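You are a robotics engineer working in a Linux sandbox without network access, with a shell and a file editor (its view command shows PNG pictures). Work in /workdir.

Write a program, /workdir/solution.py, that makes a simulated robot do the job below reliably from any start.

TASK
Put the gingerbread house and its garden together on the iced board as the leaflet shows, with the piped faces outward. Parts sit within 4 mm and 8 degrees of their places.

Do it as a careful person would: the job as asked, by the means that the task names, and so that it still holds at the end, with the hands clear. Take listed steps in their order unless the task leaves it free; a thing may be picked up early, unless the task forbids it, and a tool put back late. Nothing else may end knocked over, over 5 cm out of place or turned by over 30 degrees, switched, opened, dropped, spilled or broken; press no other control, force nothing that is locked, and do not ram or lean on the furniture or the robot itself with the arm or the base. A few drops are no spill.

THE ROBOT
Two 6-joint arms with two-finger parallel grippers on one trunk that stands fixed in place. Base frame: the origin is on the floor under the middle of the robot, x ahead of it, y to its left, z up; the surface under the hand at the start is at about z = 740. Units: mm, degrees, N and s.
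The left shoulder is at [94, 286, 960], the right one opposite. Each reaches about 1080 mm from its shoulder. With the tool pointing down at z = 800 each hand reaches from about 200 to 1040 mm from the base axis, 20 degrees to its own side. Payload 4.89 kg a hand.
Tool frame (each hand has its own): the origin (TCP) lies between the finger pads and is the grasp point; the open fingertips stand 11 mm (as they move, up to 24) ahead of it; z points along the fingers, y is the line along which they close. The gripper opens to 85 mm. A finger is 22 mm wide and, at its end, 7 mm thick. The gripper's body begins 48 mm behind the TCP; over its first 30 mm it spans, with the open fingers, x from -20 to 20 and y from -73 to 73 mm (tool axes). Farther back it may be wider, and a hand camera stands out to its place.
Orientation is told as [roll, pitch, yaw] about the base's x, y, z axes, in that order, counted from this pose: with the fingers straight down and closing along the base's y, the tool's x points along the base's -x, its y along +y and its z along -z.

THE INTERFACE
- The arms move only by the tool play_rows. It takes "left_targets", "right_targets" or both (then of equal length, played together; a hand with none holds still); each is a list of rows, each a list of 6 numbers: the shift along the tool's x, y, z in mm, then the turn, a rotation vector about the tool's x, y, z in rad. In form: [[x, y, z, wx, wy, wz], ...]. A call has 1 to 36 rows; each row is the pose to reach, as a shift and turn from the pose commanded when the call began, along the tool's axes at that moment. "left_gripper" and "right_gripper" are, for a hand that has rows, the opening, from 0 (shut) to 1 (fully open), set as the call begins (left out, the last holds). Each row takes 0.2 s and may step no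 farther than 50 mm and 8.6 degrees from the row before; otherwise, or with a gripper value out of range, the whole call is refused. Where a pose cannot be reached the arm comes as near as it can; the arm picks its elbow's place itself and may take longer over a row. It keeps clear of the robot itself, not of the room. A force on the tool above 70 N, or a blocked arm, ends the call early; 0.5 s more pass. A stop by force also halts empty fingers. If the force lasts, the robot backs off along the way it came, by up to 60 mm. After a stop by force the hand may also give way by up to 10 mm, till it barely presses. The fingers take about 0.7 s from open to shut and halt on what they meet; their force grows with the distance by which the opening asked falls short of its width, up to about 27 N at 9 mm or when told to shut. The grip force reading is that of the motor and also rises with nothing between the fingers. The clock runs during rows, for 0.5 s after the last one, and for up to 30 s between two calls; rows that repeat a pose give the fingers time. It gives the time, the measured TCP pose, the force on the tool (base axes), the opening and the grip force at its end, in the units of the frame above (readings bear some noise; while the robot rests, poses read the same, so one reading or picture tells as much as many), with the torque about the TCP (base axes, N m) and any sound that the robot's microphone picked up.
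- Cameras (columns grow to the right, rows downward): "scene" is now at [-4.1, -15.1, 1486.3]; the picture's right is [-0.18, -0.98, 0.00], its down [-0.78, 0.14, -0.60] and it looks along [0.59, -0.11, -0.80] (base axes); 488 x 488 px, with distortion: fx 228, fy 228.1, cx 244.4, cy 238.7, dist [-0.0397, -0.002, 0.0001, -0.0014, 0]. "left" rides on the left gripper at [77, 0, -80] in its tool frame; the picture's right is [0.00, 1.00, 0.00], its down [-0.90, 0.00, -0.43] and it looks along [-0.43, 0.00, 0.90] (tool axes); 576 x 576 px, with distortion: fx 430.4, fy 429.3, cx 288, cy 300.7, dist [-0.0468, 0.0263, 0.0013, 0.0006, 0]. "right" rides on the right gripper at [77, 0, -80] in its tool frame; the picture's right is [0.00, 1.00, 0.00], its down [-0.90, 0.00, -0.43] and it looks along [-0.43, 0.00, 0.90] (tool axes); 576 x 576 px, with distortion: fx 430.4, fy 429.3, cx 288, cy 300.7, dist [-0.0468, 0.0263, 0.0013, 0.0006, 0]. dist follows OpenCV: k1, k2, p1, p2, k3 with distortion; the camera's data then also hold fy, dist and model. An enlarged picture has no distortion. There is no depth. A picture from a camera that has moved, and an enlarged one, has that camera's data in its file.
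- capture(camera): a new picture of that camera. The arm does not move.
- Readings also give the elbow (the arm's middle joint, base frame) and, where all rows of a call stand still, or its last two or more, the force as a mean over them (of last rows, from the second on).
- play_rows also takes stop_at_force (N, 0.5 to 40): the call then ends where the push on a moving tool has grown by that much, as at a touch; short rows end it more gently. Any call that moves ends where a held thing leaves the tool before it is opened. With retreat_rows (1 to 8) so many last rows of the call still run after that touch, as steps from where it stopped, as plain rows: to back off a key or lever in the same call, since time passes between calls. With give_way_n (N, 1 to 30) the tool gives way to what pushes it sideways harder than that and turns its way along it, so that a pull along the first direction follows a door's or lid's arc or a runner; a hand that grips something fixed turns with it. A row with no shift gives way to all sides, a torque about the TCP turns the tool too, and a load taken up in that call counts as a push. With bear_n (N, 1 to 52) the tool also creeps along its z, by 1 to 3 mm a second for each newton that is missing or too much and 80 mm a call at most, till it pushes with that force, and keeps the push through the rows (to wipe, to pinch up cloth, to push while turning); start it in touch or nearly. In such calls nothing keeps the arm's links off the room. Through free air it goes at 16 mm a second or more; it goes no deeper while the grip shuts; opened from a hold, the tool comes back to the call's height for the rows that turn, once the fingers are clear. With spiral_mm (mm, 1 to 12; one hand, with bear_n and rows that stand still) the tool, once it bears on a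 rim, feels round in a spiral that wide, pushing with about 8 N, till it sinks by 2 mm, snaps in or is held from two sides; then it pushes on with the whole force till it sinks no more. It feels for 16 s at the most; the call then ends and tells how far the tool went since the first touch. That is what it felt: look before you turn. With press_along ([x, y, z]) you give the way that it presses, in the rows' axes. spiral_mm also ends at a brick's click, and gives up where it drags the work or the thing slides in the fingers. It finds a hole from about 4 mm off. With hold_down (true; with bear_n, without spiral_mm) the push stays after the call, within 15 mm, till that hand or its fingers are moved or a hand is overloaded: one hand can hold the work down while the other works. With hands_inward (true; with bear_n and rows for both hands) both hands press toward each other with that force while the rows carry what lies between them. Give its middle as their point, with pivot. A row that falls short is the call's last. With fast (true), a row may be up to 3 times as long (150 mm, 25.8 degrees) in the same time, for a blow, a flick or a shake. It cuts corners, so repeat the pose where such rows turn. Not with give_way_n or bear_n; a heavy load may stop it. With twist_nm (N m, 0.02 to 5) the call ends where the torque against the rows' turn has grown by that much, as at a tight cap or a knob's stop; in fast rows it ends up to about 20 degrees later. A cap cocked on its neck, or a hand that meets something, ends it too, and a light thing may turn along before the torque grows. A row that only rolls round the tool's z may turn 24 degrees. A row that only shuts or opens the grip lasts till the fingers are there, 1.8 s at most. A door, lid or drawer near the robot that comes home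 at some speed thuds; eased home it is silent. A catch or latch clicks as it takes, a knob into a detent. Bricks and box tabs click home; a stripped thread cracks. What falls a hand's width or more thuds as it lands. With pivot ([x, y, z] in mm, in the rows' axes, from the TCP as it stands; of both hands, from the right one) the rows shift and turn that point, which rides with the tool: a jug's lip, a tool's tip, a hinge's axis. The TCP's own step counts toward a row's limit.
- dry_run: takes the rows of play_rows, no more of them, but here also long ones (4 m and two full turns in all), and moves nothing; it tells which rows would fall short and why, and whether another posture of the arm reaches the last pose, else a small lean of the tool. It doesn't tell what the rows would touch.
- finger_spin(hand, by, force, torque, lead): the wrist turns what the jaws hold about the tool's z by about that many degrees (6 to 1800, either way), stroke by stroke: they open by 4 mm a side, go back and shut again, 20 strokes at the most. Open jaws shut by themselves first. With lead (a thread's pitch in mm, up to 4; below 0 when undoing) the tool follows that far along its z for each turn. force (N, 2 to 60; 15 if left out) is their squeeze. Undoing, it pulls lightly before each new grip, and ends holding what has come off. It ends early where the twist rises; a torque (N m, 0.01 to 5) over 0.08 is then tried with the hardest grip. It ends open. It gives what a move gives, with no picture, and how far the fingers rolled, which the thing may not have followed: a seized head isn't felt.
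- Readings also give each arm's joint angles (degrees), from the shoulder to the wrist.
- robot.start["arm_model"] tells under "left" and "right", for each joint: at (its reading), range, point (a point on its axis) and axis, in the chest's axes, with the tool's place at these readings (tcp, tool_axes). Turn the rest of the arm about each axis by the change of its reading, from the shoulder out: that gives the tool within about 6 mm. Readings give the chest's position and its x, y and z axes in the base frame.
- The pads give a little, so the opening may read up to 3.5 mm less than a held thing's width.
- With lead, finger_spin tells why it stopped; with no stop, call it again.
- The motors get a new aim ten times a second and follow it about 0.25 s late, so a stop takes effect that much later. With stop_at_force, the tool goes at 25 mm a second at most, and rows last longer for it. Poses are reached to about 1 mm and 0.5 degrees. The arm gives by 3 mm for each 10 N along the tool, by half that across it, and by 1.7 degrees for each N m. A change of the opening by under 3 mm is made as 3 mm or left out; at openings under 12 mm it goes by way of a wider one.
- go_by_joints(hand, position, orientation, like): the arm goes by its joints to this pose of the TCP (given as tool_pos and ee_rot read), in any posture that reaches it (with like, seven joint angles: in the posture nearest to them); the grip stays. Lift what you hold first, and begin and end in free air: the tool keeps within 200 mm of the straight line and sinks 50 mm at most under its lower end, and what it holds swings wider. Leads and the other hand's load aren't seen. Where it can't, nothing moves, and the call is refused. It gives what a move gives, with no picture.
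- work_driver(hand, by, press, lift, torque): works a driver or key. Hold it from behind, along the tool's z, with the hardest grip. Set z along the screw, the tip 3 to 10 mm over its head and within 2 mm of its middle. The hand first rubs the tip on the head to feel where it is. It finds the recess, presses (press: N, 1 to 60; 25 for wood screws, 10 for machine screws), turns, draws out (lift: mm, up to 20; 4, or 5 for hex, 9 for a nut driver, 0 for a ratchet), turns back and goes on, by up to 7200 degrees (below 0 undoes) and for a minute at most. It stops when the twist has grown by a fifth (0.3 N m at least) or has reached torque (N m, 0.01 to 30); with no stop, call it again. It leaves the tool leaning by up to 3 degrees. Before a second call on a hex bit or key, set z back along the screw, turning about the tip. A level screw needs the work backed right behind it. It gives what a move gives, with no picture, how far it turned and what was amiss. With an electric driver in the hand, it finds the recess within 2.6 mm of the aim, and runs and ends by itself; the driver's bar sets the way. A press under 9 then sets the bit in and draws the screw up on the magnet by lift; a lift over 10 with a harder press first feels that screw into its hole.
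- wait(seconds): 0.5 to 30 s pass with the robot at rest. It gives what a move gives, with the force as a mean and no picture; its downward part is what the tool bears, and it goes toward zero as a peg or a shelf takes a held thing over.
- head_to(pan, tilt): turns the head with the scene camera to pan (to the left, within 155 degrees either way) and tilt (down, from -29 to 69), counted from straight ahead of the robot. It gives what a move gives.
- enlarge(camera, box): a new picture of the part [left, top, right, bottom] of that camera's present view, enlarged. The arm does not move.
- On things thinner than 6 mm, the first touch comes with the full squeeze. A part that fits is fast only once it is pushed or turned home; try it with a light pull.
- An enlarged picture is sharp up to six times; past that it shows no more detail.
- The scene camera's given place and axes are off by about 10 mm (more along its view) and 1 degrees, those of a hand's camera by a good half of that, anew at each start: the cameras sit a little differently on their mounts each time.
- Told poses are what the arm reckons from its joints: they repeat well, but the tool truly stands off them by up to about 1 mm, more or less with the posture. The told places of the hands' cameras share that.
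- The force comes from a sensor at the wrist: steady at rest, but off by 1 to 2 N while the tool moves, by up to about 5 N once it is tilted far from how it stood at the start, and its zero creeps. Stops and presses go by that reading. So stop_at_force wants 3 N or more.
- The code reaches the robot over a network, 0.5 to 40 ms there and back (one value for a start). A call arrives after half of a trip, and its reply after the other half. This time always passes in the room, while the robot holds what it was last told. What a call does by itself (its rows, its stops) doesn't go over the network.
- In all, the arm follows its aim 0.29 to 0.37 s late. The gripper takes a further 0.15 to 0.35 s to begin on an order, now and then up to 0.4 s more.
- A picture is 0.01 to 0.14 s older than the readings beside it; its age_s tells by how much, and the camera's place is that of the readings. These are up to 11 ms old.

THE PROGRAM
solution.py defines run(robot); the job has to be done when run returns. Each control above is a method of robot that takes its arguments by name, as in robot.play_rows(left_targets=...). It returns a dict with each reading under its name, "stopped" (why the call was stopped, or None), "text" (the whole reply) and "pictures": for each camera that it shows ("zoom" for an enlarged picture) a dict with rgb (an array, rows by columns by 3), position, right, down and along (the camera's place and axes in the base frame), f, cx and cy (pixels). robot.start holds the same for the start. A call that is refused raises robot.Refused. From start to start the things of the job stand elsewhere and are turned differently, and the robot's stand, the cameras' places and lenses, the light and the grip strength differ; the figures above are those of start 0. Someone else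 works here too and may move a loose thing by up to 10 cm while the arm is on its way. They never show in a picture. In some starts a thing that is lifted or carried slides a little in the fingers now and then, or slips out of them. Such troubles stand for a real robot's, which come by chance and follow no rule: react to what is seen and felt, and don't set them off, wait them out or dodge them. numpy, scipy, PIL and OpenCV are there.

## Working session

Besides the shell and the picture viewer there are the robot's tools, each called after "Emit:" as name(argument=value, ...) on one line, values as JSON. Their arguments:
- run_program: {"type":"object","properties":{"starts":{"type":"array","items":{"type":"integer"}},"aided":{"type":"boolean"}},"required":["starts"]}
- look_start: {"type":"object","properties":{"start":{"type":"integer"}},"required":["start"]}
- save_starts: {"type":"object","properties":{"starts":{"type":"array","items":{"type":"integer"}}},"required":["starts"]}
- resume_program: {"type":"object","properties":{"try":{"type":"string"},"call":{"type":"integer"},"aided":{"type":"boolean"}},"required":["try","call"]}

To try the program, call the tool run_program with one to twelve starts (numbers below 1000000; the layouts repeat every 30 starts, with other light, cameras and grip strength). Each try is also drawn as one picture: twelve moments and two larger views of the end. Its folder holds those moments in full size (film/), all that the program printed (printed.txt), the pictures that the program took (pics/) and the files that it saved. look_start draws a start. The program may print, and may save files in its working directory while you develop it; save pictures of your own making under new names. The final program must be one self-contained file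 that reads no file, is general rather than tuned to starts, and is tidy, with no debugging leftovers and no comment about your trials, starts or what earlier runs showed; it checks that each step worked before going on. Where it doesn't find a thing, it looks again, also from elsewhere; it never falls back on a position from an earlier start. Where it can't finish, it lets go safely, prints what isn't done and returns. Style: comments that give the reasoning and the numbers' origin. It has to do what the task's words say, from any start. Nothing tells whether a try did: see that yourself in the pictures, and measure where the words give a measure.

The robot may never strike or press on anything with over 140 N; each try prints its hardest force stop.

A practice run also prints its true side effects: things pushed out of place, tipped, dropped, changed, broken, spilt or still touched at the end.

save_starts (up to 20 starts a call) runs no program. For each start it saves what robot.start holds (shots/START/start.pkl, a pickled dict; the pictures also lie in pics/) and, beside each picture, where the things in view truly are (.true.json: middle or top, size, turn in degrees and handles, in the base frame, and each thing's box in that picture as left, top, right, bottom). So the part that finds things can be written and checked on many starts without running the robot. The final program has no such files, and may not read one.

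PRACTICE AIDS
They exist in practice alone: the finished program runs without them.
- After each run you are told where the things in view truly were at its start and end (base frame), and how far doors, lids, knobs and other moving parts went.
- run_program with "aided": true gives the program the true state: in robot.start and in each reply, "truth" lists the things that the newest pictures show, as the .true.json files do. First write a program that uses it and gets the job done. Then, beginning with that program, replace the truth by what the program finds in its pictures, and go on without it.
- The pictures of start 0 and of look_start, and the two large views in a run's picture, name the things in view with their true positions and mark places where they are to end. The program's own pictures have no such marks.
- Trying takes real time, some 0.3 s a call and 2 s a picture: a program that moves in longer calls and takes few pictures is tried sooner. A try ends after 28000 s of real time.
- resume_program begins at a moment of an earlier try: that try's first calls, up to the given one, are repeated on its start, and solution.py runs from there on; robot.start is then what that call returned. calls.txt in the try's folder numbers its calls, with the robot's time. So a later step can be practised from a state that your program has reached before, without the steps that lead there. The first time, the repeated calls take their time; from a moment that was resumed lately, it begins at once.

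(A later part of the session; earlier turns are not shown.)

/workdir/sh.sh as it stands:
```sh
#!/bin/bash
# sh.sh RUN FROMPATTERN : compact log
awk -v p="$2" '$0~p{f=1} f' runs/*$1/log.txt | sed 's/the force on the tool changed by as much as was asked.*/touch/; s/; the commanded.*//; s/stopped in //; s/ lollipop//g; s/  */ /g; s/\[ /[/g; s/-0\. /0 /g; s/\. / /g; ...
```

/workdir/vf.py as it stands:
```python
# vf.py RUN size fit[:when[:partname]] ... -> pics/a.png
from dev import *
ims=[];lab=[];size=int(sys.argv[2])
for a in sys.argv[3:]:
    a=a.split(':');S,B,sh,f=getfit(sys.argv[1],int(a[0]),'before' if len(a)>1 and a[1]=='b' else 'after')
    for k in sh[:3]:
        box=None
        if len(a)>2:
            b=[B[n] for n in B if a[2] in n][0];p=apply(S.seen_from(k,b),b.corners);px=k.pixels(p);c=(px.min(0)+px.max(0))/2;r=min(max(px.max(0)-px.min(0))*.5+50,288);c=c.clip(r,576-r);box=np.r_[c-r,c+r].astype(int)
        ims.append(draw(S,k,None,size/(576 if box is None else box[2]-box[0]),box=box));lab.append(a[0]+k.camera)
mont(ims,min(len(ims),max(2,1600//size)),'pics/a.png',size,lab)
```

Emit:
run_program(starts=[16,13,11,14])

```text
start 16: the program ran to its end; ended at 406 s after 225 calls; force stops 0; side effects: none; picture: runs/025_start16/film.png
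truly, at the start (base frame, mm): iced cake board middle [764.0, -181.0, 755.0], turned 92.0 degrees; gingerbread wall middle [850.0, -420.0, 785.0], turned 112.0 degrees; door gable middle [739.0, -465.0, 812.0], turned 112.0 degrees; gingerbread roof middle [725.0, 81.0, 797.0], turned 98.0 degrees; gingerbread wall middle [795.0, -442.0, 785.0], turned 112.0 degrees; window gable middle [683.0, -487.0, 812.0], turned 112.0 degrees; gingerbread roof middle [665.0, 72.0, 797.0], turned 98.0 degrees; tall tree biscuit middle [794.0, 20.0, 794.0], turned 98.0 degrees; short tree biscuit middle [774.0, 159.0, 780.0], turned 98.0 degrees; gingerbread fence middle [784.0, 89.0, 768.0], turned 98.0 degrees; red lollipop middle [946.0, -97.0, 748.0], turned -161.0 degrees; yellow lollipop middle [759.0, -9.0, 754.0], turned 1.0 degrees; candy stick middle [898.0, 106.0, 765.0], turned 98.0 degrees; leaflet middle [478.0, -150.0, 873.0], turned 97.0 degrees; biscuit rack middle [784.0, 89.0, 752.0], turned 98.0 degrees; biscuit rack middle [767.0, -453.0, 751.0], turned 112.0 degrees
truly, at the end (base frame, mm): iced cake board middle [764.0, -181.0, 755.0], turned 92.0 degrees; gingerbread wall middle [851.0, -419.0, 785.0], turned 112.0 degrees; door gable middle [739.0, -465.0, 812.0], turned 112.0 degrees; gingerbread roof middle [725.0, 81.0, 797.0], turned 98.0 degrees; gingerbread wall middle [795.0, -442.0, 785.0], turned 112.0 degrees; window gable middle [685.0, -486.0, 812.0], turned 112.0 degrees; gingerbread roof middle [665.0, 72.0, 797.0], turned 98.0 degrees; tall tree biscuit middle [795.0, 20.0, 794.0], turned 98.0 degrees; short tree biscuit middle [774.0, 159.0, 780.0], turned 98.0 degrees; gingerbread fence middle [784.0, 89.0, 768.0], turned 98.0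 degrees; red lollipop middle [946.0, -97.0, 748.0], turned -161.0 degrees; yellow lollipop middle [759.0, -9.0, 754.0], turned 1.0 degrees; candy stick middle [898.0, 106.0, 765.0], turned 98.0 degrees; biscuit rack middle [784.0, 89.0, 752.0], turned 98.0 degrees; leaflet middle [478.0, -150.0, 873.0], turned 97.0 degrees

start 13: the program ran to its end; ended at 433 s after 244 calls; force stops 0; side effects: none; picture: runs/025_start13/film.png
truly, at the start (base frame, mm): iced cake board middle [798.0, -238.0, 755.0], turned -4.0 degrees; gingerbread wall middle [951.0, -515.0, 785.0], turned 77.0 degrees; door gable middle [834.0, -489.0, 812.0], turned 77.0 degrees; gingerbread roof middle [788.0, 43.0, 797.0], turned 96.0 degrees; gingerbread wall middle [893.0, -502.0, 785.0], turned 77.0 degrees; window gable middle [776.0, -475.0, 812.0], turned 77.0 degrees; gingerbread roof middle [729.0, 37.0, 797.0], turned 96.0 degrees; tall tree biscuit middle [855.0, -20.0, 794.0], turned 96.0 degrees; short tree biscuit middle [841.0, 119.0, 780.0], turned 96.0 degrees; red lollipop middle [993.0, -161.0, 748.0], turned -151.0 degrees; yellow lollipop middle [818.0, 192.0, 748.0], turned -93.0 degrees; candy stick middle [962.0, 61.0, 765.0], turned 96.0 degrees; leaflet middle [502.0, -264.0, 873.0], turned 90.0 degrees; biscuit rack middle [848.0, 49.0, 752.0], turned 96.0 degrees
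truly, at the end (base frame, mm): iced cake board middle [798.0, -238.0, 755.0], turned -4.0 degrees; gingerbread wall middle [951.0, -515.0, 785.0], turned 77.0 degrees; door gable middle [834.0, -488.0, 812.0], turned 77.0 degrees; gingerbread roof middle [788.0, 43.0, 797.0], turned 96.0 degrees; gingerbread wall middle [892.0, -502.0, 785.0], turned 77.0 degrees; window gable middle [776.0, -475.0, 812.0], turned 77.0 degrees; gingerbread roof middle [729.0, 37.0, 797.0], turned 96.0 degrees; tall tree biscuit middle [855.0, -20.0, 794.0], turned 95.0 degrees; short tree biscuit middle [841.0, 119.0, 780.0], turned 96.0 degrees; gingerbread fence middle [848.0, 49.0, 768.0], turned 96.0 degrees; red lollipop middle [993.0, -161.0, 748.0], turned -151.0 degrees; yellow lollipop middle [818.0, 192.0, 748.0], turned -93.0 degrees; candy stick middle [962.0, 61.0, 765.0], turned 96.0 degrees; biscuit rack middle [848.0, 49.0, 752.0], turned 96.0 degrees; leaflet middle [502.0, -264.0, 873.0], turned 90.0 degrees

start 11: the program ran to its end; ended at 383 s after 222 calls; force stops 0; side effects: none; picture: runs/025_start11/film.png
truly, at the start (base frame, mm): iced cake board middle [786.0, -125.0, 755.0], turned 86.0 degrees; gingerbread wall middle [918.0, -450.0, 785.0], turned 66.0 degrees; door gable middle [808.0, -402.0, 812.0], turned 66.0 degrees; gingerbread roof middle [744.0, 153.0, 797.0], turned 86.0 degrees; gingerbread wall middle [863.0, -426.0, 785.0], turned 66.0 degrees; window gable middle [753.0, -378.0, 812.0], turned 66.0 degrees; gingerbread roof middle [684.0, 157.0, 797.0], turned 86.0 degrees; tall tree biscuit middle [799.0, 79.0, 794.0], turned 86.0 degrees; short tree biscuit middle [809.0, 219.0, 780.0], turned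 86.0 degrees; gingerbread fence middle [804.0, 149.0, 768.0], turned 86.0 degrees; red lollipop middle [980.0, 30.0, 748.0], turned 146.0 degrees; yellow lollipop middle [677.0, 47.0, 752.0], turned -10.0 degrees; candy stick middle [919.0, 141.0, 765.0], turned 86.0 degrees; leaflet middle [495.0, -249.0, 873.0], turned 94.0 degrees; biscuit rack middle [804.0, 149.0, 752.0], turned 86.0 degrees; biscuit rack middle [836.0, -414.0, 751.0], turned 66.0 degrees
truly, at the end (base frame, mm): iced cake board middle [786.0, -125.0, 755.0], turned 86.0 degrees; gingerbread wall middle [918.0, -450.0, 785.0], turned 66.0 degrees; door gable middle [808.0, -402.0, 812.0], turned 67.0 degrees; gingerbread roof middle [743.0, 153.0, 797.0], turned 86.0 degrees; gingerbread wall middle [863.0, -426.0, 785.0], turned 66.0 degrees; window gable middle [754.0, -378.0, 812.0], turned 66.0 degrees; gingerbread roof middle [684.0, 157.0, 797.0], turned 86.0 degrees; tall tree biscuit middle [799.0, 79.0, 794.0], turned 86.0 degrees; short tree biscuit middle [809.0, 219.0, 780.0], turned 86.0 degrees; gingerbread fence middle [804.0, 149.0, 768.0], turned 86.0 degrees; red lollipop middle [980.0, 30.0, 748.0], turned 146.0 degrees; yellow lollipop middle [677.0, 47.0, 752.0], turned -10.0 degrees; candy stick middle [919.0, 141.0, 765.0], turned 86.0 degrees; biscuit rack middle [804.0, 149.0, 752.0], turned 86.0 degrees; leaflet middle [495.0, -249.0, 873.0], turned 94.0 degrees

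start 14: the program ran to its end; ended at 379 s after 214 calls; force stops 0; side effects: none; picture: runs/025_start14/film.png
truly, at the start (base frame, mm): iced cake board middle [750.0, -109.0, 755.0], turned 91.0 degrees; gingerbread wall middle [925.0, -393.0, 785.0], turned 87.0 degrees; door gable middle [805.0, -388.0, 812.0], turned 87.0 degrees; gingerbread roof middle [689.0, 152.0, 797.0], turned 93.0 degrees; gingerbread wall middle [865.0, -391.0, 785.0], turned 87.0 degrees; window gable middle [745.0, -385.0, 812.0], turned 87.0 degrees; gingerbread roof middle [629.0, 148.0, 797.0], turned 93.0 degrees; tall tree biscuit middle [753.0, 85.0, 794.0], turned 93.0 degrees; short tree biscuit middle [745.0, 225.0, 780.0], turned 93.0 degrees; gingerbread fence middle [749.0, 155.0, 768.0], turned 93.0 degrees; red lollipop middle [893.0, -18.0, 748.0], turned 68.0 degrees; yellow lollipop middle [807.0, 327.0, 748.0], turned -21.0 degrees; candy stick middle [864.0, 161.0, 765.0], turned 93.0 degrees; leaflet middle [466.0, -23.0, 873.0], turned 89.0 degrees; biscuit rack middle [749.0, 155.0, 752.0], turned 93.0 degrees
truly, at the end (base frame, mm): iced cake board middle [750.0, -109.0, 755.0], turned 91.0 degrees; gingerbread wall middle [923.0, -393.0, 785.0], turned 88.0 degrees; door gable middle [804.0, -388.0, 812.0], turned 88.0 degrees; gingerbread roof middle [689.0, 152.0, 797.0], turned 93.0 degrees; gingerbread wall middle [863.0, -391.0, 785.0], turned 87.0 degrees; window gable middle [744.0, -385.0, 812.0], turned 87.0 degrees; gingerbread roof middle [630.0, 148.0, 797.0], turned 92.0 degrees; tall tree biscuit middle [753.0, 85.0, 794.0], turned 92.0 degrees; short tree biscuit middle [745.0, 225.0, 780.0], turned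 93.0 degrees; gingerbread fence middle [749.0, 155.0, 768.0], turned 93.0 degrees; red lollipop middle [893.0, -18.0, 748.0], turned 68.0 degrees; yellow lollipop middle [807.0, 327.0, 748.0], turned -21.0 degrees; candy stick middle [864.0, 161.0, 765.0], turned 93.0 degrees; biscuit rack middle [749.0, 155.0, 752.0], turned 93.0 degrees; leaflet middle [466.0, -23.0, 873.0], turned 89.0 degrees
```

```bash
cd /workdir; for r in runs/025*; do echo $r; grep -h EXP $r/log.txt; done
```

```text
runs/025_start11
EXP right wall 5.5: 5.7/24.2N 5: 5.1/28.3N 4.5: 5.7/5.0N push 5.6 4: 5.7/5.8N push 5.7
EXP left wall 5: 5.7/23.9N 3.5: 4.8/28.5N
EXP door gable 4.5: 6.9/7.3N push 7.1 3: 4.8/27.3N
EXP window gable 4: 5.7/27.3N 4: 6.0/6.0N push 6.0 4: 6.0/6.3N push 6.2
EXP right roof 5: 6.9/6.9N push 6.9 5: 6.9/5.1N push 5.6 5: 6.9/4.3N push 4.0 2.5: 6.3/26.7N
EXP left roof 3.5: 6.3/26.5N 3.5: 6.3/26.5N
EXP tall tree 3: 6.9/12.6N push 9.7 3: 6.3/27.5N
runs/025_start13
EXP right wall 5.5: 6.9/3.3N push 3.7 5: 6.9/2.9N push 3.8 4.5: 6.3/19.0N push 10.4 4: 6.3/5.2N push 6.8
EXP left wall 5: 6.9/4.7N push 6.1 3.5: 6.9/6.6N push 7.1
EXP door gable 4.5: 6.9/4.7N push 4.5 3: 6.0/20.3N
EXP window gable 4: 6.9/5.2N push 6.8 4: 6.3/19.4N push 8.1 4: 6.9/5.3N push 7.8
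EXP right roof 5: 6.9/5.7N push 6.2 5: 6.9/3.6N push 4.4 5: 6.3/18.4N push 9.6 2.5: 6.3/9.9N push 7.8
EXP left roof 3.5: 6.3/19.2N push 10.5 3.5: 6.3/20.4N
EXP tall tree 3: 6.9/10.1N push 7.1 3: 6.9/20.6N
runs/025_start14
EXP right wall 5.5: 5.6/28.0N 5: 5.2/33.3N 4.5: 5.2/5.5N push 8.4 4: 5.2/33.2N
EXP left wall 5: 5.2/26.1N 3.5: 4.5/32.9N
EXP door gable 4.5: 5.9/31.5N 3: 5.9/34.7N
EXP window gable 4: 5.9/30.4N 4: 5.9/33.3N 4: 5.9/34.4N
EXP right roof 5: 6.6/6.0N push 10.8 5: 5.6/32.3N 5: 5.6/32.9N 2.5: 5.6/33.6N
EXP left roof 3.5: 5.2/29.4N 3.5: 4.9/33.3N
EXP tall tree 3: 6.3/33.0N 3: 6.3/35.0N
runs/025_start16
EXP right wall 5.5: 6.8/5.0N push 6.1 5: 6.8/5.1N push 6.6 4.5: 6.8/5.5N push 6.9 4: 5.2/33.0N
EXP left wall 5: 5.7/30.9N 3.5: 6.0/7.0N push 7.0
EXP door gable 4.5: 6.8/8.2N push 9.0 3: 6.5/14.0N push 8.1
EXP window gable 4: 6.8/8.6N push 10.5 4: 6.8/6.4N push 8.1 4: 5.2/32.2N
EXP right roof 5: 4.7/31.0N 5: 6.0/0.1N push -0.4 5: 4.7/4.9N push 6.7 2.5: 4.7/12.7N push 9.7
EXP left roof 3.5: 4.4/32.9N 3.5: 4.4/6.0N push 6.9
EXP tall tree 3: 6.8/15.8N push 10.1 3: 6.8/14.7N push 9.7
```

```bash
cd /workdir; cat > exp7.py <<'EOF'
def run(robot):
    def j(o, n=3):
        r = robot.play_rows(right_targets=[[0.0]*6]*n, right_gripper=o/85)
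        return r['right_gripper_width'], r['right_grip_force']
    for pre, ask, n in ((9, 5.5, 3), (8.5, 5, 3), (9.5, 5, 3), (11, 5, 3), (9, 4, 3), (9, 4, 1), (16, 4, 1), (40, 4, 3), (16, 4, 3)):
        out = []
        for i in range(7):
            j(16); p = j(pre)[0]
            out.append('%.1f>%.1f/%.0f' % (p, *j(ask, n)))
        print(pre, ask, n, *out)
EOF
cp exp7.py solution.py
```

```text
(no output)
```

Emit:
resume_program(try="023_start16", call=56)

```text
start 16: the program ran to its end; ended at 468 s after 189 calls; force stops 0; side effects: ginger wall0 is still touched; picture: runs/026_start16/film.png
truly, at the start (base frame, mm): iced cake board middle [764.0, -181.0, 755.0], turned 92.0 degrees; gingerbread wall middle [850.0, -420.0, 785.0], turned 112.0 degrees; door gable middle [739.0, -465.0, 812.0], turned 112.0 degrees; gingerbread roof middle [725.0, 81.0, 797.0], turned 98.0 degrees; gingerbread wall middle [795.0, -442.0, 785.0], turned 112.0 degrees; window gable middle [683.0, -487.0, 812.0], turned 112.0 degrees; gingerbread roof middle [665.0, 72.0, 797.0], turned 98.0 degrees; tall tree biscuit middle [794.0, 20.0, 794.0], turned 98.0 degrees; short tree biscuit middle [774.0, 159.0, 780.0], turned 98.0 degrees; gingerbread fence middle [784.0, 89.0, 768.0], turned 98.0 degrees; red lollipop middle [946.0, -97.0, 748.0], turned -161.0 degrees; yellow lollipop middle [759.0, -9.0, 754.0], turned 1.0 degrees; candy stick middle [898.0, 106.0, 765.0], turned 98.0 degrees; leaflet middle [478.0, -150.0, 873.0], turned 97.0 degrees; biscuit rack middle [784.0, 89.0, 752.0], turned 98.0 degrees; biscuit rack middle [767.0, -453.0, 751.0], turned 112.0 degrees
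truly, at the end (base frame, mm): iced cake board middle [764.0, -181.0, 755.0], turned 92.0 degrees; gingerbread wall middle [851.0, -420.0, 785.0], turned 112.0 degrees; door gable middle [739.0, -465.0, 812.0], turned 112.0 degrees; gingerbread roof middle [725.0, 81.0, 797.0], turned 98.0 degrees; gingerbread wall middle [795.0, -442.0, 785.0], turned 112.0 degrees; window gable middle [683.0, -487.0, 812.0], turned 112.0 degrees; gingerbread roof middle [665.0, 72.0, 797.0], turned 98.0 degrees; tall tree biscuit middle [794.0, 20.0, 794.0], turned 98.0 degrees; short tree biscuit middle [774.0, 159.0, 780.0], turned 98.0 degrees; gingerbread fence middle [784.0, 89.0, 768.0], turned 98.0 degrees; red lollipop middle [946.0, -97.0, 748.0], turned -161.0 degrees; yellow lollipop middle [759.0, -9.0, 754.0], turned 1.0 degrees; candy stick middle [898.0, 106.0, 765.0], turned 98.0 degrees; biscuit rack middle [767.0, -453.0, 751.0], turned 112.0 degrees
9 5.5 3 9.1>6.8/6 8.8>6.8/4 9.1>5.7/30 9.9>6.0/0 9.9>6.5/0 8.8>6.0/1 9.9>6.5/0
8.5 5 3 8.8>5.7/7 8.1>6.0/1 8.1>6.0/1 8.1>5.7/6 8.1>5.7/6 8.1>5.7/6 8.1>5.7/5
9.5 5 3 9.9>5.7/5 9.9>5.7/6 9.9>5.7/5 9.9>5.7/5 9.9>6.0/4 9.9>6.0/1 9.9>5.7/6
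11 5 3 10.9>5.2/36 10.9>6.0/0 10.9>6.0/0 10.9>6.0/0 10.9>6.0/0 10.9>6.0/0 10.9>5.7/0
9 4 3 9.6>5.2/7 9.9>5.2/7 9.9>5.2/6 9.9>5.2/7 9.9>5.2/6 9.9>5.2/6 9.9>5.2/6
9 4 1 9.9>5.2/6 9.9>5.2/6 9.9>5.2/7 9.9>5.2/6 9.9>5.2/6 9.9>5.2/6 9.9>5.2/7
16 4 1 16.1>5.2/6 16.1>5.2/6 16.1>5.2/6 16.1>5.2/6 16.1>5.2/6 16.1>5.2/6 16.1>5.2/6
40 4 3 40.0>5.2/7 40.0>5.2/6 40.0>5.2/6 40.0>5.2/6 40.0>5.2/6 40.0>5.2/6 40.0>5.2/7
16 4 3 16.1>5.2/6 16.1>5.2/6 16.1>5.2/7 16.1>5.2/6 16.1>5.2/6 16.1>5.2/6 16.1>5.2/6
```

```bash
cd /workdir; awk '/plan call.*right roof/{f=1} /plan call.*candy/{f=0} f' runs/023_start16/log.txt | cut -c1-170; for r in runs/023*; do echo $r $(awk '/^(take|put) call/{p=$1" "$4" "$5} /STOP/{print p}' $r/log.txt | sort | uniq -c | tr '\n' ';'); done
```

```text
plan call 174 right roof 
   cost 0.9 moves 1
take call 175 right roof ('right', 'last', 'tilt 0/45')
   fit 27 [66, 67, 68] right roof [ 0.3 -0.2  0.9 -0.3 -0.2  0.3] 0.99; garden rack [-0.3  0.   0.3  0.   0.   0.1] 0.95; max 0.99
   jaws 0 -> 4.4, 35.0 N
   width 3.9 force 34.8
put call 187 right roof ('right', 'last', 'tilt 0/45')
peer call 188 right roof 
   idle at [ 505.  417. 1282.]
   fit 28 [69, 70, 71] right roof [-0.5  3.1  0.8  0.8  0.3 -0.5] 0.82; board [-2.2  0.4 -0.5  0.   0.   0. ] 0.69; max 0.87
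   fit 29 [72, 73, 74] right roof [ 0.   0.4  0.  -0.  -0.   0.7] 0.80; board [ 0.3 -0.1 -0.   0.   0.  -0.1] 0.73; max 0.88
   fit 30 [72, 73, 74] right roof [-0.3  0.1 -1.6 -0.1 -0.   0.7] 0.79; max 0.00
check call 204 right roof ('right', 'last', 'tilt 0/45')
   fit 31 [75, 76, 77] right roof [ 0.6  1.7  0.4  0.1 -0.3  0.2] 0.87; board [ 1.7 -0.4 -0.4  0.   0.   0.1] 0.76; max 0.88
   => off [ 0.6  1.7  0.4  0.1 -0.3  0.2] 0.44
plan call 207 left roof 
   cost 3.6 moves 1
take call 208 left roof ('left', 'last', 'tilt 0/25')
   fit 32 [78, 79, 80] left roof [ 0.1 -0.2  1.  -0.3 -0.1 -0.1] 0.98; garden rack [ 0.7  0.2 -0.4  0.   0.  -0.1] 0.91; max 0.98
   jaws 0 -> 3.9, 36.1 N
   width 3.9 force 35.4
put call 221 left roof ('left', 'last', 'tilt 0/25')
peer call 222 left roof 
   idle at [ 522. -438. 1275.]
   fit 33 [81, 82, 83] left roof [-0.2  0.3  0.2  0.1  0.2  1.5] 0.55; board [ 1.4  1.  -0.7  0.   0.  -0.2] 0.74; max 0.80
   fit 34 [81, 82, 83] left roof [ 0.5  1.1 -0.2  0.2  0.2  0.8] 0.59; max 0.00
   fit 35 [84, 85, 86] left roof [ 0.3  0.4 -0.6  0.3 -0.   0.2] 0.56; board [ 0.1 -0.1 -0.5  0.   0.  -0. ] 0.79; max 0.82
   fit 36 [84, 85, 86] left roof [ 2.8  1.7 -3.   1.  -0.8  0.1] 0.58; max 0.00
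check call 238 left roof ('left', 'last', 'tilt 0/25')
   fit 37 [87, 88, 89] left roof [-1.   2.1  0.3  0.1  0.7 -0.8] 0.95; board [-0.2  0.1 -0.6  0.   0.   0.1] 0.76; max 0.95
   => off [-1.   2.1  0.3  0.1  0.7 -0.8] 0.50
runs/023_start10 1 put red lollipop;
runs/023_start11
runs/023_start12 2 put fence ('left',; 5 put yellow lollipop;
runs/023_start13 1 put door gable; 1 put left roof; 4 put left wall; 1 put short tree;
runs/023_start14 1 put red lollipop; 1 put right roof; 3 put short tree;
runs/023_start15 3 put fence ('left',;
runs/023_start16 3 put tall tree;
runs/023_start17 2 put fence ('right',; 1 put left wall; 6 take yellow lollipop;
runs/023_start18 1 put right wall;
runs/023_start20 3 put short tree; 3 put tall tree; 2 put yellow lollipop;
runs/023_start6
runs/023_start9 1 put right wall;
```

```bash
cd /workdir; export OMP_NUM_THREADS=1; python3 vf.py 023_start16 450 35 37; grep -i -h "broken\|side eff" runs/023_start16/*.txt | cut -c1-300 | head
```

```text
(no output)
```

View /workdir/pics/a.png

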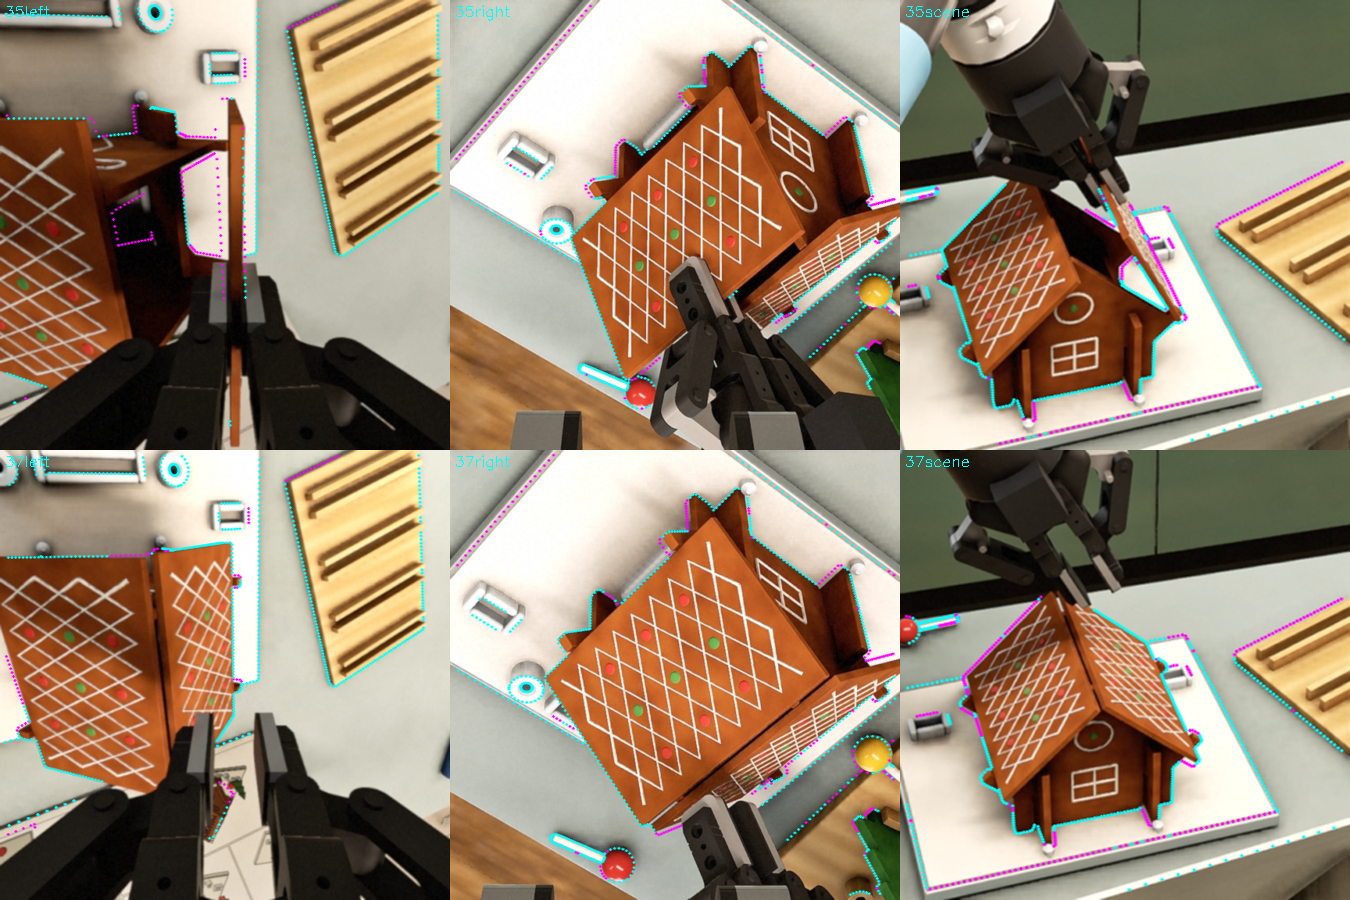

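```bash
cd /workdir; cat > exp7.py <<'EOF'
def run(robot):
    def j(o, n=3):
        r = robot.play_rows(right_targets=[[0.0]*6]*n, right_gripper=o/85)
        return r['right_gripper_width'], r['right_grip_force']
    for pre, ask in ((7, 4), (6.5, 3.5), (7.5, 4.5), (8, 5)):
        out = []
        for i in range(8):
            j(16); p = j(pre)
            out.append('%.1f/%.0f>%.1f/%.0f' % (*p, *j(ask)))
        print(pre, ask, *out)
EOF
cp exp7.py solution.py
```

```text
(no output)
```

Emit:
resume_program(try="023_start16", call=56)

```text
start 16: the program ran to its end; ended at 325 s after 96 calls; force stops 0; side effects: ginger wall0 is still touched; picture: runs/027_start16/film.png
truly, at the start (base frame, mm): iced cake board middle [764.0, -181.0, 755.0], turned 92.0 degrees; gingerbread wall middle [850.0, -420.0, 785.0], turned 112.0 degrees; door gable middle [739.0, -465.0, 812.0], turned 112.0 degrees; gingerbread roof middle [725.0, 81.0, 797.0], turned 98.0 degrees; gingerbread wall middle [795.0, -442.0, 785.0], turned 112.0 degrees; window gable middle [683.0, -487.0, 812.0], turned 112.0 degrees; gingerbread roof middle [665.0, 72.0, 797.0], turned 98.0 degrees; tall tree biscuit middle [794.0, 20.0, 794.0], turned 98.0 degrees; short tree biscuit middle [774.0, 159.0, 780.0], turned 98.0 degrees; gingerbread fence middle [784.0, 89.0, 768.0], turned 98.0 degrees; red lollipop middle [946.0, -97.0, 748.0], turned -161.0 degrees; yellow lollipop middle [759.0, -9.0, 754.0], turned 1.0 degrees; candy stick middle [898.0, 106.0, 765.0], turned 98.0 degrees; leaflet middle [478.0, -150.0, 873.0], turned 97.0 degrees; biscuit rack middle [784.0, 89.0, 752.0], turned 98.0 degrees; biscuit rack middle [767.0, -453.0, 751.0], turned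 112.0 degrees
truly, at the end (base frame, mm): iced cake board middle [764.0, -181.0, 755.0], turned 92.0 degrees; gingerbread wall middle [850.0, -419.0, 785.0], turned 112.0 degrees; door gable middle [739.0, -465.0, 812.0], turned 112.0 degrees; gingerbread roof middle [725.0, 81.0, 797.0], turned 98.0 degrees; gingerbread wall middle [795.0, -442.0, 785.0], turned 112.0 degrees; window gable middle [683.0, -487.0, 812.0], turned 112.0 degrees; gingerbread roof middle [665.0, 72.0, 797.0], turned 98.0 degrees; tall tree biscuit middle [794.0, 20.0, 794.0], turned 98.0 degrees; short tree biscuit middle [774.0, 159.0, 780.0], turned 98.0 degrees; gingerbread fence middle [784.0, 89.0, 768.0], turned 98.0 degrees; red lollipop middle [946.0, -97.0, 748.0], turned -161.0 degrees; yellow lollipop middle [759.0, -9.0, 754.0], turned 1.0 degrees; candy stick middle [898.0, 106.0, 765.0], turned 98.0 degrees; biscuit rack middle [767.0, -453.0, 751.0], turned 112.0 degrees
7 4 7.3/0>6.8/6 6.8/0>5.7/30 6.0/0>5.2/35 6.0/0>5.2/6 6.0/0>5.2/6 6.0/0>5.2/5 6.0/0>5.2/5 6.0/0>5.2/6
6.5 3.5 6.0/0>5.2/6 6.0/0>5.2/6 6.0/0>5.2/6 6.0/0>5.2/7 6.0/0>5.2/11 6.0/0>5.2/7 6.0/0>5.2/7 6.0/0>5.2/6
7.5 4.5 8.1/0>5.2/6 8.1/0>5.2/4 8.1/0>5.2/4 8.1/0>5.2/6 8.1/0>5.2/6 8.1/0>5.2/6 8.1/0>5.2/6 8.1/0>5.2/5
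8 5 8.1/0>6.0/0 8.1/0>5.2/5 8.1/0>5.2/5 8.1/0>5.2/5 8.1/0>6.0/0 8.1/0>5.7/1 8.1/0>6.0/0 7.5/0>5.7/0
```

```bash
cd /workdir; for p in "13:put call.*left wall" "14:put call.*short tree" "15:put call.*fence" "16:put call.*tall tree" "20:put call.*tall tree" "12:put call.*fence" "17:put call.*fence"; do echo "== $p"; ./sh.sh 023_start${p%%:*} "${p#*:}" 170 | awk '/^plan/{exit} {print}'; done
```

```text
== 13:put call.*left wall
put call 154 left wall ('right', 'last', 'tilt 30/30')
 f27 s57 left wall [0.7 0.7 0.5 0.5 0.4 0.5] 0.79; board [0.2 -0.2 -0.4 0 0 0.1] 0.77;
 f28 s57 left wall [5.2 0.4 -1.6 -0.1 0.7 0.4] 0.89;
 f29 s60 left wall [-1.7 0.9 0.9 0.6 0 0.2] 0.81; board [0.4 -1.2 -0.6 0 0 0.2] 0.75;
 STOP call 170 row 7 (right hand): touch
 f30 s63 left wall [-0.6 0 0.4 0.1 -0.1 0 ] 0.82; board [0.1 0.2 -0.6 0 0 0 ] 0.73;
 STOP call 178 row 7 (right hand): touch
feel_in call 178 right
 STOP call 179 row 5 (right hand): it sank and bears again, or is held from two sides
 row 5 (right hand): it sank and bears again, or is held from two sides
 f31 s66 left wall [-1.2 0.1 0.5 0.3 0.2 -0.1] 0.81; board [-0.2 -2.5 -0.6 0 0 0.3] 0.73;
 STOP call 187 row 8 (right hand): touch
check call 189 left wall ('right', 'last', 'tilt 30/30')
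 f32 s69 left wall [-1.3 0.5 -0.4 0.8 0.2 0.1] 0.87; board [-0.1 0.7 -0.7 0 0 -0.1] 0.80;
 => off [-1.3 0 0.2 1 0.1 -0.1] 0.35
== 14:put call.*short tree
put call 333 short tree ('left', 'last', 'tilt 15/14')
 f46 s117 short tree [0.2 0 -0.3 -0.3 0 -0.1] 0.75; board [-2 -0.3 -0.3 0 0 -0.3] 0.44;
 f47 s117 short tree [0.9 -0.3 -1.8 -0.3 -0.4 -0.1] 0.76;
 f48 s120 short tree [0.1 0.1 -0.4 0 0 -0.1] 0.83; board [0 0.3 -0.1 0 0 -0.1] 0.38;
 STOP call 349 row 6 (left hand): touch
 f49 s123 short tree [0.1 -0.2 -0.1 -0.2 -0.1 -0.1] 0.86; board [0 0 -0.1 0 0 0 ] 0.37;
 STOP call 357 row 7 (left hand): touch
feel_in call 357 left
 STOP call 358 row 5 (left hand): it sank and bears again, or is held from two sides
 row 5 (left hand): it sank and bears again, or is held from two sides
check call 360 short tree ('left', 'last', 'tilt 15/14')
 f50 s126 short tree [-1.2 0.1 0.3 0.6 0 -0.1] 0.84; board [0.5 -0.2 -0.2 0 0 0.2] 0.54; garden rack [1 0 0 0 0 -0.1] 0.99;
 f51 s131 short tree [-1.5 0.4 0.4 1.2 -0.1 -0.6] 0.78; board [0.7 0 -0.2 0 0 0.2] 0.64; garden rack [0.3 0.1 -0.3 0 0 0.1] 0.97;
 => off [1.9 1.9 -0.5 0.6 0.4 0.2] 0.67
== 15:put call.*fence
put call 365 fence ('left', 'last', 'tilt 45/45')
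 f51 s129 fence [0.9 0.4 -0.3 0 -0.1 0 ] 0.67; board [0.7 0.3 0.4 0 0 0 ] 0.64;
 f52 s129 fence [0 0.3 -1.2 0 0.2 -0.1] 0.73;
 f53 s132 fence [0.8 -0.9 -0.5 -1 -0.3 0.3] 0.73; board [0.2 0.2 0.5 0 0 0 ] 0.62;
 f54 s132 fence [-1 -0.9 -1.4 -0.9 -0.4 0.3] 0.81;
 STOP call 380 row 7 (left hand): touch
 f55 s135 fence [0.1 -0.1 0.2 -0.5 -0.2 0 ] 0.88; board [0 -0.4 0.5 0 0 0 ] 0.60;
 STOP call 388 row 7 (left hand): touch
feel_in call 388 left
 STOP call 389 row 5 (left hand): it sank and bears again, or is held from two sides
 row 5 (left hand): it sank and bears again, or is held from two sides
check call 391 fence ('left', 'last', 'tilt 45/45')
 f56 s138 fence [0.2 0.7 -0.3 -2.5 0 -0.2] 0.93; board [-0.2 0.2 0.6 0 0 -0.1] 0.57;
 => off [0.8 0.9 -1.3 1.7 0.3 -0.4] 0.41
== 16:put call.*tall tree
put call 291 tall tree ('right', 'last', 'tilt 14/15')
 f43 s105 tall tree [0.6 -1.1 0.4 -1 -0.3 0.5] 0.75; board [1.9 -0.2 -0.1 0 0 0.6] 0.82;
 f44 s105 tall tree [1.2 -0.7 0.5 -0.9 -0.6 0.4] 0.75;
 f45 s108 tall tree [0.3 0.1 0 -0.1 -0.2 0.2] 0.81; board [0.1 -0.1 -0.1 0 0 0 ] 0.78;
 STOP call 308 row 6 (right hand): touch
 f46 s111 tall tree [0.1 0.2 0.2 0 0 0.2] 0.84; board [0.1 -0.1 -0.1 0 0 0 ] 0.78;
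 STOP call 316 row 6 (right hand): touch
feel_in call 316 right
 STOP call 317 row 5 (right hand): it sank and bears again, or is held from two sides
 row 5 (right hand): it sank and bears again, or is held from two sides
check call 319 tall tree ('right', 'last', 'tilt 14/15')
 f47 s114 tall tree [-0.8 0.1 -0.5 -0.2 -0.3 1 ] 0.82; board [-0.2 0.2 -0.2 0 0 0 ] 0.76; house rack [-1.2 1.5 -0.2 0 0 0.2] 0.94;
 => off [0.7 -0.5 -0.1 -0.1 0 1.9] 0.24
== 20:put call.*tall tree
put call 290 tall tree ('right', 'last', 'tilt 15/15')
 f43 s105 tall tree [0.7 0.2 -0.3 -0.4 -0.2 0.4] 0.79; board [1.5 0.6 0.3 0 0 -0.3] 0.80;
 f44 s105 tall tree [0.3 0.2 -0.2 -0.3 -0.3 0.3] 0.83;
 f45 s108 tall tree [0.4 0.1 0 -0.1 -0.1 0.2] 0.84; board [0.1 -0.5 0.1 0 0 -0.1] 0.73;
 STOP call 307 row 6 (right hand): touch
 f46 s111 tall tree [0.2 0 0 0 -0.1 0.2] 0.82; board [0.1 0.3 -0.1 0 0 0 ] 0.73;
 STOP call 315 row 6 (right hand): touch
feel_in call 315 right
 STOP call 316 row 5 (right hand): it sank and bears again, or is held from two sides
 row 5 (right hand): it sank and bears again, or is held from two sides
check call 318 tall tree ('right', 'last', 'tilt 15/15')
 f47 s114 tall tree [0.3 0.4 -0.3 0.9 0.3 0.6] 0.87; board [-0.1 0.2 -0.1 0 0 0 ] 0.78;
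 => off [1.4 0.2 -0.3 0.2 -0.7 0 ] 0.24
== 12:put call.*fence
put call 375 fence ('left', 'last', 'tilt 37/37')
 f48 s129 fence [0.1 -0.3 -0.4 0.4 0 0 ] 0.81; board [0.9 0.3 0.2 0 0 0.2] 0.56;
 f49 s132 fence [-0.2 0.1 -0.1 0 0 -0.1] 0.88; board [-0.2 0 0.4 0 0 0 ] 0.55;
check call 392 fence ('left', 'last', 'tilt 37/37')
 f50 s135 fence [0.6 1 0 -0.2 0 0.5] 0.72; board [-0.2 0 0.2 0 0 0 ] 0.54;
 f51 s140 fence [0.7 0.9 -0.1 -0.5 0 0.4] 0.73; board [1 0.3 -0.1 0 0 0 ] 0.63;
 => off [1.1 1 4 3.4 -0.1 0.1] 1.03
== 17:put call.*fence
put call 390 fence ('right', 'last', 'tilt 30/30')
 f57 s138 fence [0.1 -1 0 -0.3 0 -0.1] 0.51; board [0.5 0.5 0.5 0 0 -0.3] 0.65;
 f58 s138 fence [-3.6 0.1 1.6 0 3.5 0 ] 0.22;
 f59 s141 fence [0.3 0.1 0.2 0 0 0 ] 0.71; board [-0.5 -0.1 0.8 0 0 0 ] 0.67;
 f60 s141 fence [4.7 0.5 -1.4 0.1 -1.4 0.1] 0.28;
 STOP call 405 row 7 (right hand): touch
 f61 s144 fence [-0.1 0.4 -0.1 0.1 0 0.2] 0.66; board [-0.2 0.1 0.9 0 0 0 ] 0.67;
 f62 s144 fence [4.1 0.5 -2.9 0.1 0.1 0.1] 0.50;
 STOP call 413 row 6 (right hand): touch
feel_in call 413 right
 None
 put took 92s
check call 416 fence ('right', 'last', 'tilt 30/30')
 f63 s147 fence [-1.4 2.6 -0.1 -2.2 0 0.1] 0.85; board [2.4 0 -0.1 0 0 0.3] 0.74;
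 => off [2.1 0.8 -0.7 1.8 -0.5 -0.1] 0.52
```

```bash
cd /workdir; export OMP_NUM_THREADS=1; ./sh.sh 023_start17 "take call.*yellow" 150 | head -70; grep -h -A1 "jaws 20" runs/023*/log.txt | grep -v "^--" | sed 's/ *jaws 20 -> //; s/ *width//; s/force//; s/fit.*//; s/MISHAP.*/M/' | tr '\n' ';' | cut -c1-1500
```

```text
take call 492 yellow ('left', 'last', 'tilt 39/63')
 f81 s174 yellow [0.1 0 -0.1 -0.2 -0.8 0 ] 0.98;
 STOP call 500 row 9 (left hand): touch
MISHAP call 501 the fingers met something on their way to the yellow
search call 501 yellow
 f86 s177 yellow [0.2 0 0 1 -2 0 ] 0.98;
 red [889.2 -190.6 803.4] -105.0; yellow [938.7 105.1 750.1] -2.9;
plan call 515 yellow 
 cost 23.5 moves 2
take call 515 yellow ('left', 'spare', 'tilt 20/22')
 f88 s183 yellow [-0.2 0.1 0.2 -0.2 0.1 0 ] 0.93;
 jaws 20 -> 22.0, 4.2 N
lay call 529 yellow ('left', 'spare', 'tilt 20/22')
check call 534 yellow ('left', 'spare', 'tilt 20/22')
 f90 s186 yellow [0 0 0 0.4 1.5 0 ] 0.97;
plan call 537 yellow 
 cost 7.3 moves 1
take call 537 yellow ('left', 'last', 'tilt 46/42')
 f92 s189 yellow [0.1 0 0.1 1.6 -0.2 0 ] 0.98;
 jaws 20 -> 20.4, 30.6 N
MISHAP call 551 the fingers didn't get the yellow
search call 551 yellow
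 f97 s192 yellow [0.1 0 0.1 0.8 0.2 0 ] 0.99;
 red [889 -190.7 803.4] -104.9; yellow [589.2 202.5 748.8] -6.4;
plan call 564 yellow 
 cost 10.6 moves 1
take call 565 yellow ('left', 'last', 'tilt 37/43')
 f99 s198 yellow [0 0 0 -1.1 1 0 ] 0.93;
 STOP call 576 row 3 (left hand): the held thing left the tool
 jaws 20 -> 27.2, 1.4 N
MISHAP call 578 the fingers didn't get the yellow
search call 578 yellow
 f104 s201 yellow [0.1 0 0.1 -0.5 -0.1 0 ] 0.97;
 red [889.2 -190.6 803.4] -104.9; yellow [590.2 202.8 749.2] -6.1;
plan call 591 yellow 
 cost 11.0 moves 1
take call 592 yellow ('left', 'last', 'tilt 29/54')
 f106 s207 yellow [0.1 0 0.1 -0.1 0.7 0 ] 0.92;
 STOP call 603 row 3 (left hand): the held thing left the tool
 jaws 20 -> 30.0, 0.0 N
MISHAP call 605 the fingers didn't get the yellow
search call 605 yellow
 f111 s210 yellow [0.1 -0.1 0.1 -0.9 -0.2 0 ] 0.97;
 red [889.1 -190.5 803.4] -105.0; yellow [590.4 202.8 749.4] -6.1;
plan call 618 yellow 
 cost 12.6 moves 1
take call 619 yellow ('left', 'last', 'tilt 37/55')
 f113 s216 yellow [0.1 0 0.2 -0.3 0.7 0 ] 0.97;
 STOP call 630 row 3 (left hand): the held thing left the tool
 jaws 20 -> 26.8, 1.4 N
MISHAP call 632 the fingers didn't get the yellow
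search call 632 yellow
 f118 s219 yellow [0.1 0 0 1.2 -0.8 0 ] 0.98;
 red [889.1 -190.6 803.4] -104.9; yellow [590.3 202.8 749.3] -5.8;
plan call 645 yellow 
 cost 13.7 moves 1
take call 646 yellow ('left', 'last', 'tilt 36/48')
 f120 s225 yellow [0.1 0 0.1 -0.2 0.3 0 ] 0.95;
 STOP call 658 row 3 (left hand): the held thing left the tool
 jaws 20 -> 28.8, 1.2 N
MISHAP call 660 the fingers didn't get the yellow
search call 660 yellow
 f125 s228 yellow [0.1 0 0 -1 -0.3 0 ] 0.98;
 red [889.3 -190.4 803.4] -104.9; yellow [589.9 203.1 749.4] -6.2;
plan call 673 yellow 
 cost 13.7 moves 1
take call 674 yellow ('left', 'last', 'tilt 21/65')
 f127 s234 yellow [0.1 0 0.1 -0.3 0.8 0 ] 0.96;
 STOP call 683 row 3 (left hand): the held thing left the tool
 jaws 20 -> 21.6, 1.8 N
22.1, 2.9 N;   ;22.1, 2.9 N;   ;21.9, 5.0 N;   ;21.6, 3.2 N;   ;21.9, 3.3 N;   ;21.9, 5.0 N; 21.9  4.1;21.3, 2.5 N;   ;21.6, 3.9 N;   ;22.0, 3.1 N;   ;21.6, 2.9 N; 21.6  2.6;21.9, 3.4 N;   ;22.5, 3.4 N;   ;21.7, 7.4 N; 21.7  7.6;22.0, 5.0 N;   ;21.7, 7.7 N;   ;22.1, 4.3 N;   ;21.6, 3.8 N;   ;22.1, 6.6 N;   ;21.6, 6.9 N;   ;22.1, 4.3 N;   ;21.6, 4.1 N;   ;22.1, 3.5 N; 22.1  3.3;21.6, 4.2 N;   ;22.0, 4.3 N; 22.0  4.4;21.6, 4.1 N;   ;22.0, 4.2 N; 22.0  4.3;20.4, 30.6 N;M;27.2, 1.4 N;M;30.0, 0.0 N;M;26.8, 1.4 N;M;28.8, 1.2 N;M;21.6, 1.8 N;M;21.7, 3.8 N; 21.7  3.4;22.0, 3.2 N;   ;22.0, 4.3 N;   ;21.9, 4.4 N;   ;21.6, 4.5 N;   ;21.9, 3.8 N;   ;
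```

```bash
cd /workdir; ls runs/023_start17 | grep -v "^[sf][0-9]*.pkl"; cat runs/023_start17/printed.txt | tail -12; sed -n 540,552p runs/023_start17/calls.txt; export OMP_NUM_THREADS=1; python3 vf.py 023_start17 400 92 99
```

```text
calls.txt
film
film.png
log.txt
pics
printed.txt
solution.py
Trying again, as the fingers met something on their way to the yellow lollipop.
Trying again, as the fingers didn't get the yellow lollipop.
Trying again, as the fingers didn't get the yellow lollipop.
Trying again, as the fingers didn't get the yellow lollipop.
Trying again, as the fingers didn't get the yellow lollipop.
Trying again, as the fingers didn't get the yellow lollipop.
Trying again, as the yellow lollipop has slipped out.
Stopped, as the yellow lollipop can't be brought to its place.
Not in place: yellow lollipop.
540 907.0 s play_rows
541 907.0 s capture
542 907.1 s enlarge
543 907.1 s enlarge
544 908.6 s play_rows
545 911.1 s play_rows
546 912.1 s play_rows
547 913.1 s play_rows
548 914.1 s play_rows
549 916.3 s play_rows
550 917.5 s play_rows
551 920.3 s play_rows
552 922.3 s play_rows
```

View /workdir/pics/a.png

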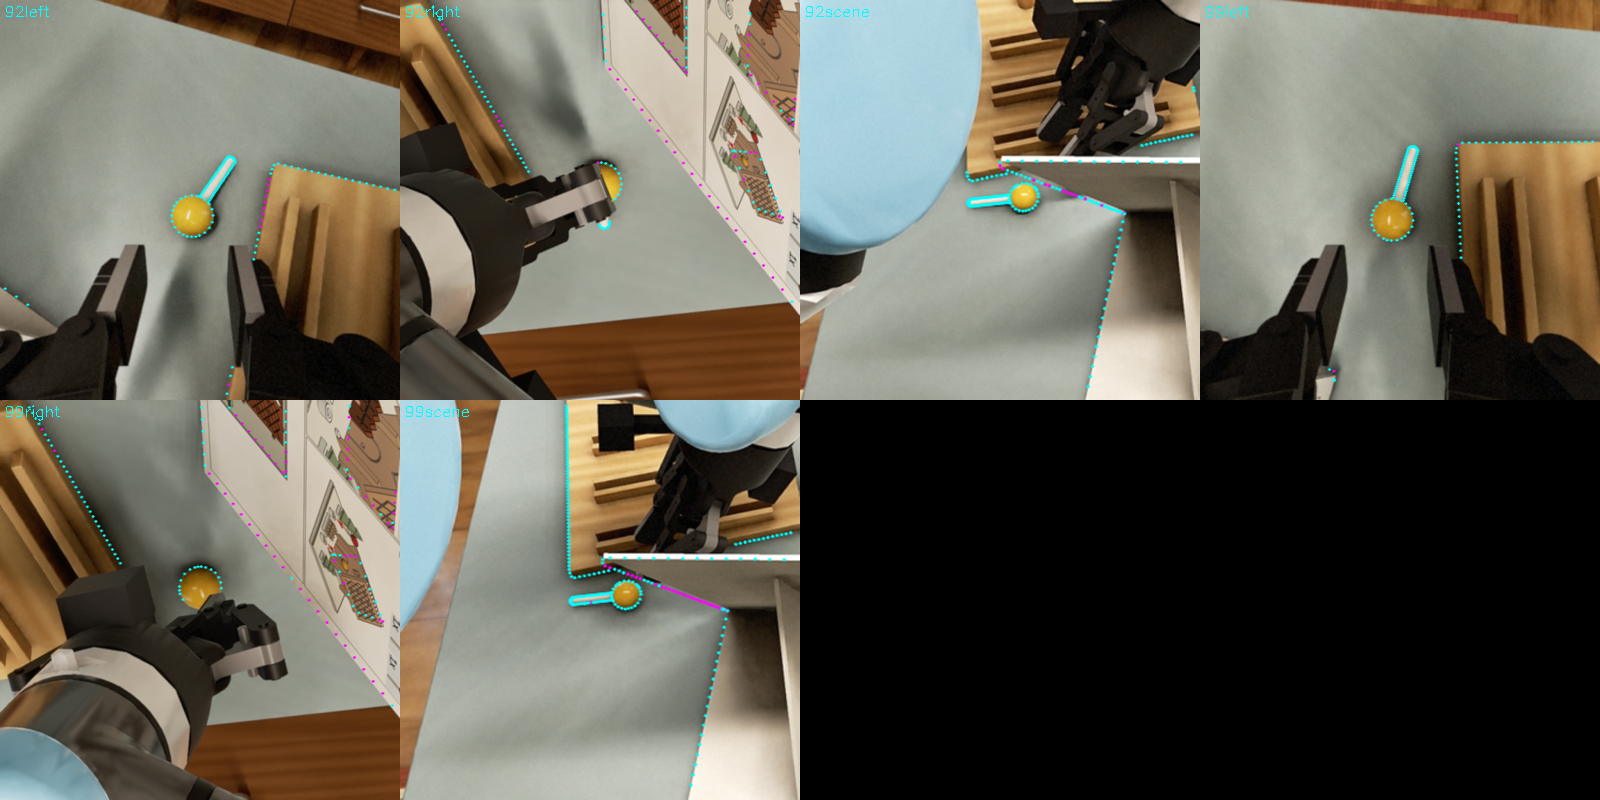

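```bash
cd /workdir; cat > exp7.py <<'EOF'
def run(robot):
    def j(o, rows=[[0.0]*6]*3, **k):
        t = T[0]
        r = robot.play_rows(right_targets=rows, right_gripper=o/85, **k); T[0] = r['t']
        return r['right_gripper_width'], r['right_grip_force'], r['t'] - t
    T = [robot.start['t']]
    for rows in ([[0,0,-0.6,0,0,0],[0,0,-1.2,0,0,0],[0,0,-0.6,0,0,0],[0,0,0,0,0,0]],):
        out = []
        for i in range(14):
            j(16)
            out.append('%.1f/%.0f/%.1fs' % j(4, rows))
        print(*out)
    print(robot.play_rows(right_targets=[[0.0]*6], right_gripper=16/85)['text'])
    print(robot.play_rows(right_targets=[[0.0]*6], right_gripper=4/85)['text'])
EOF
cp exp7.py solution.py
```

```text
(no output)
```

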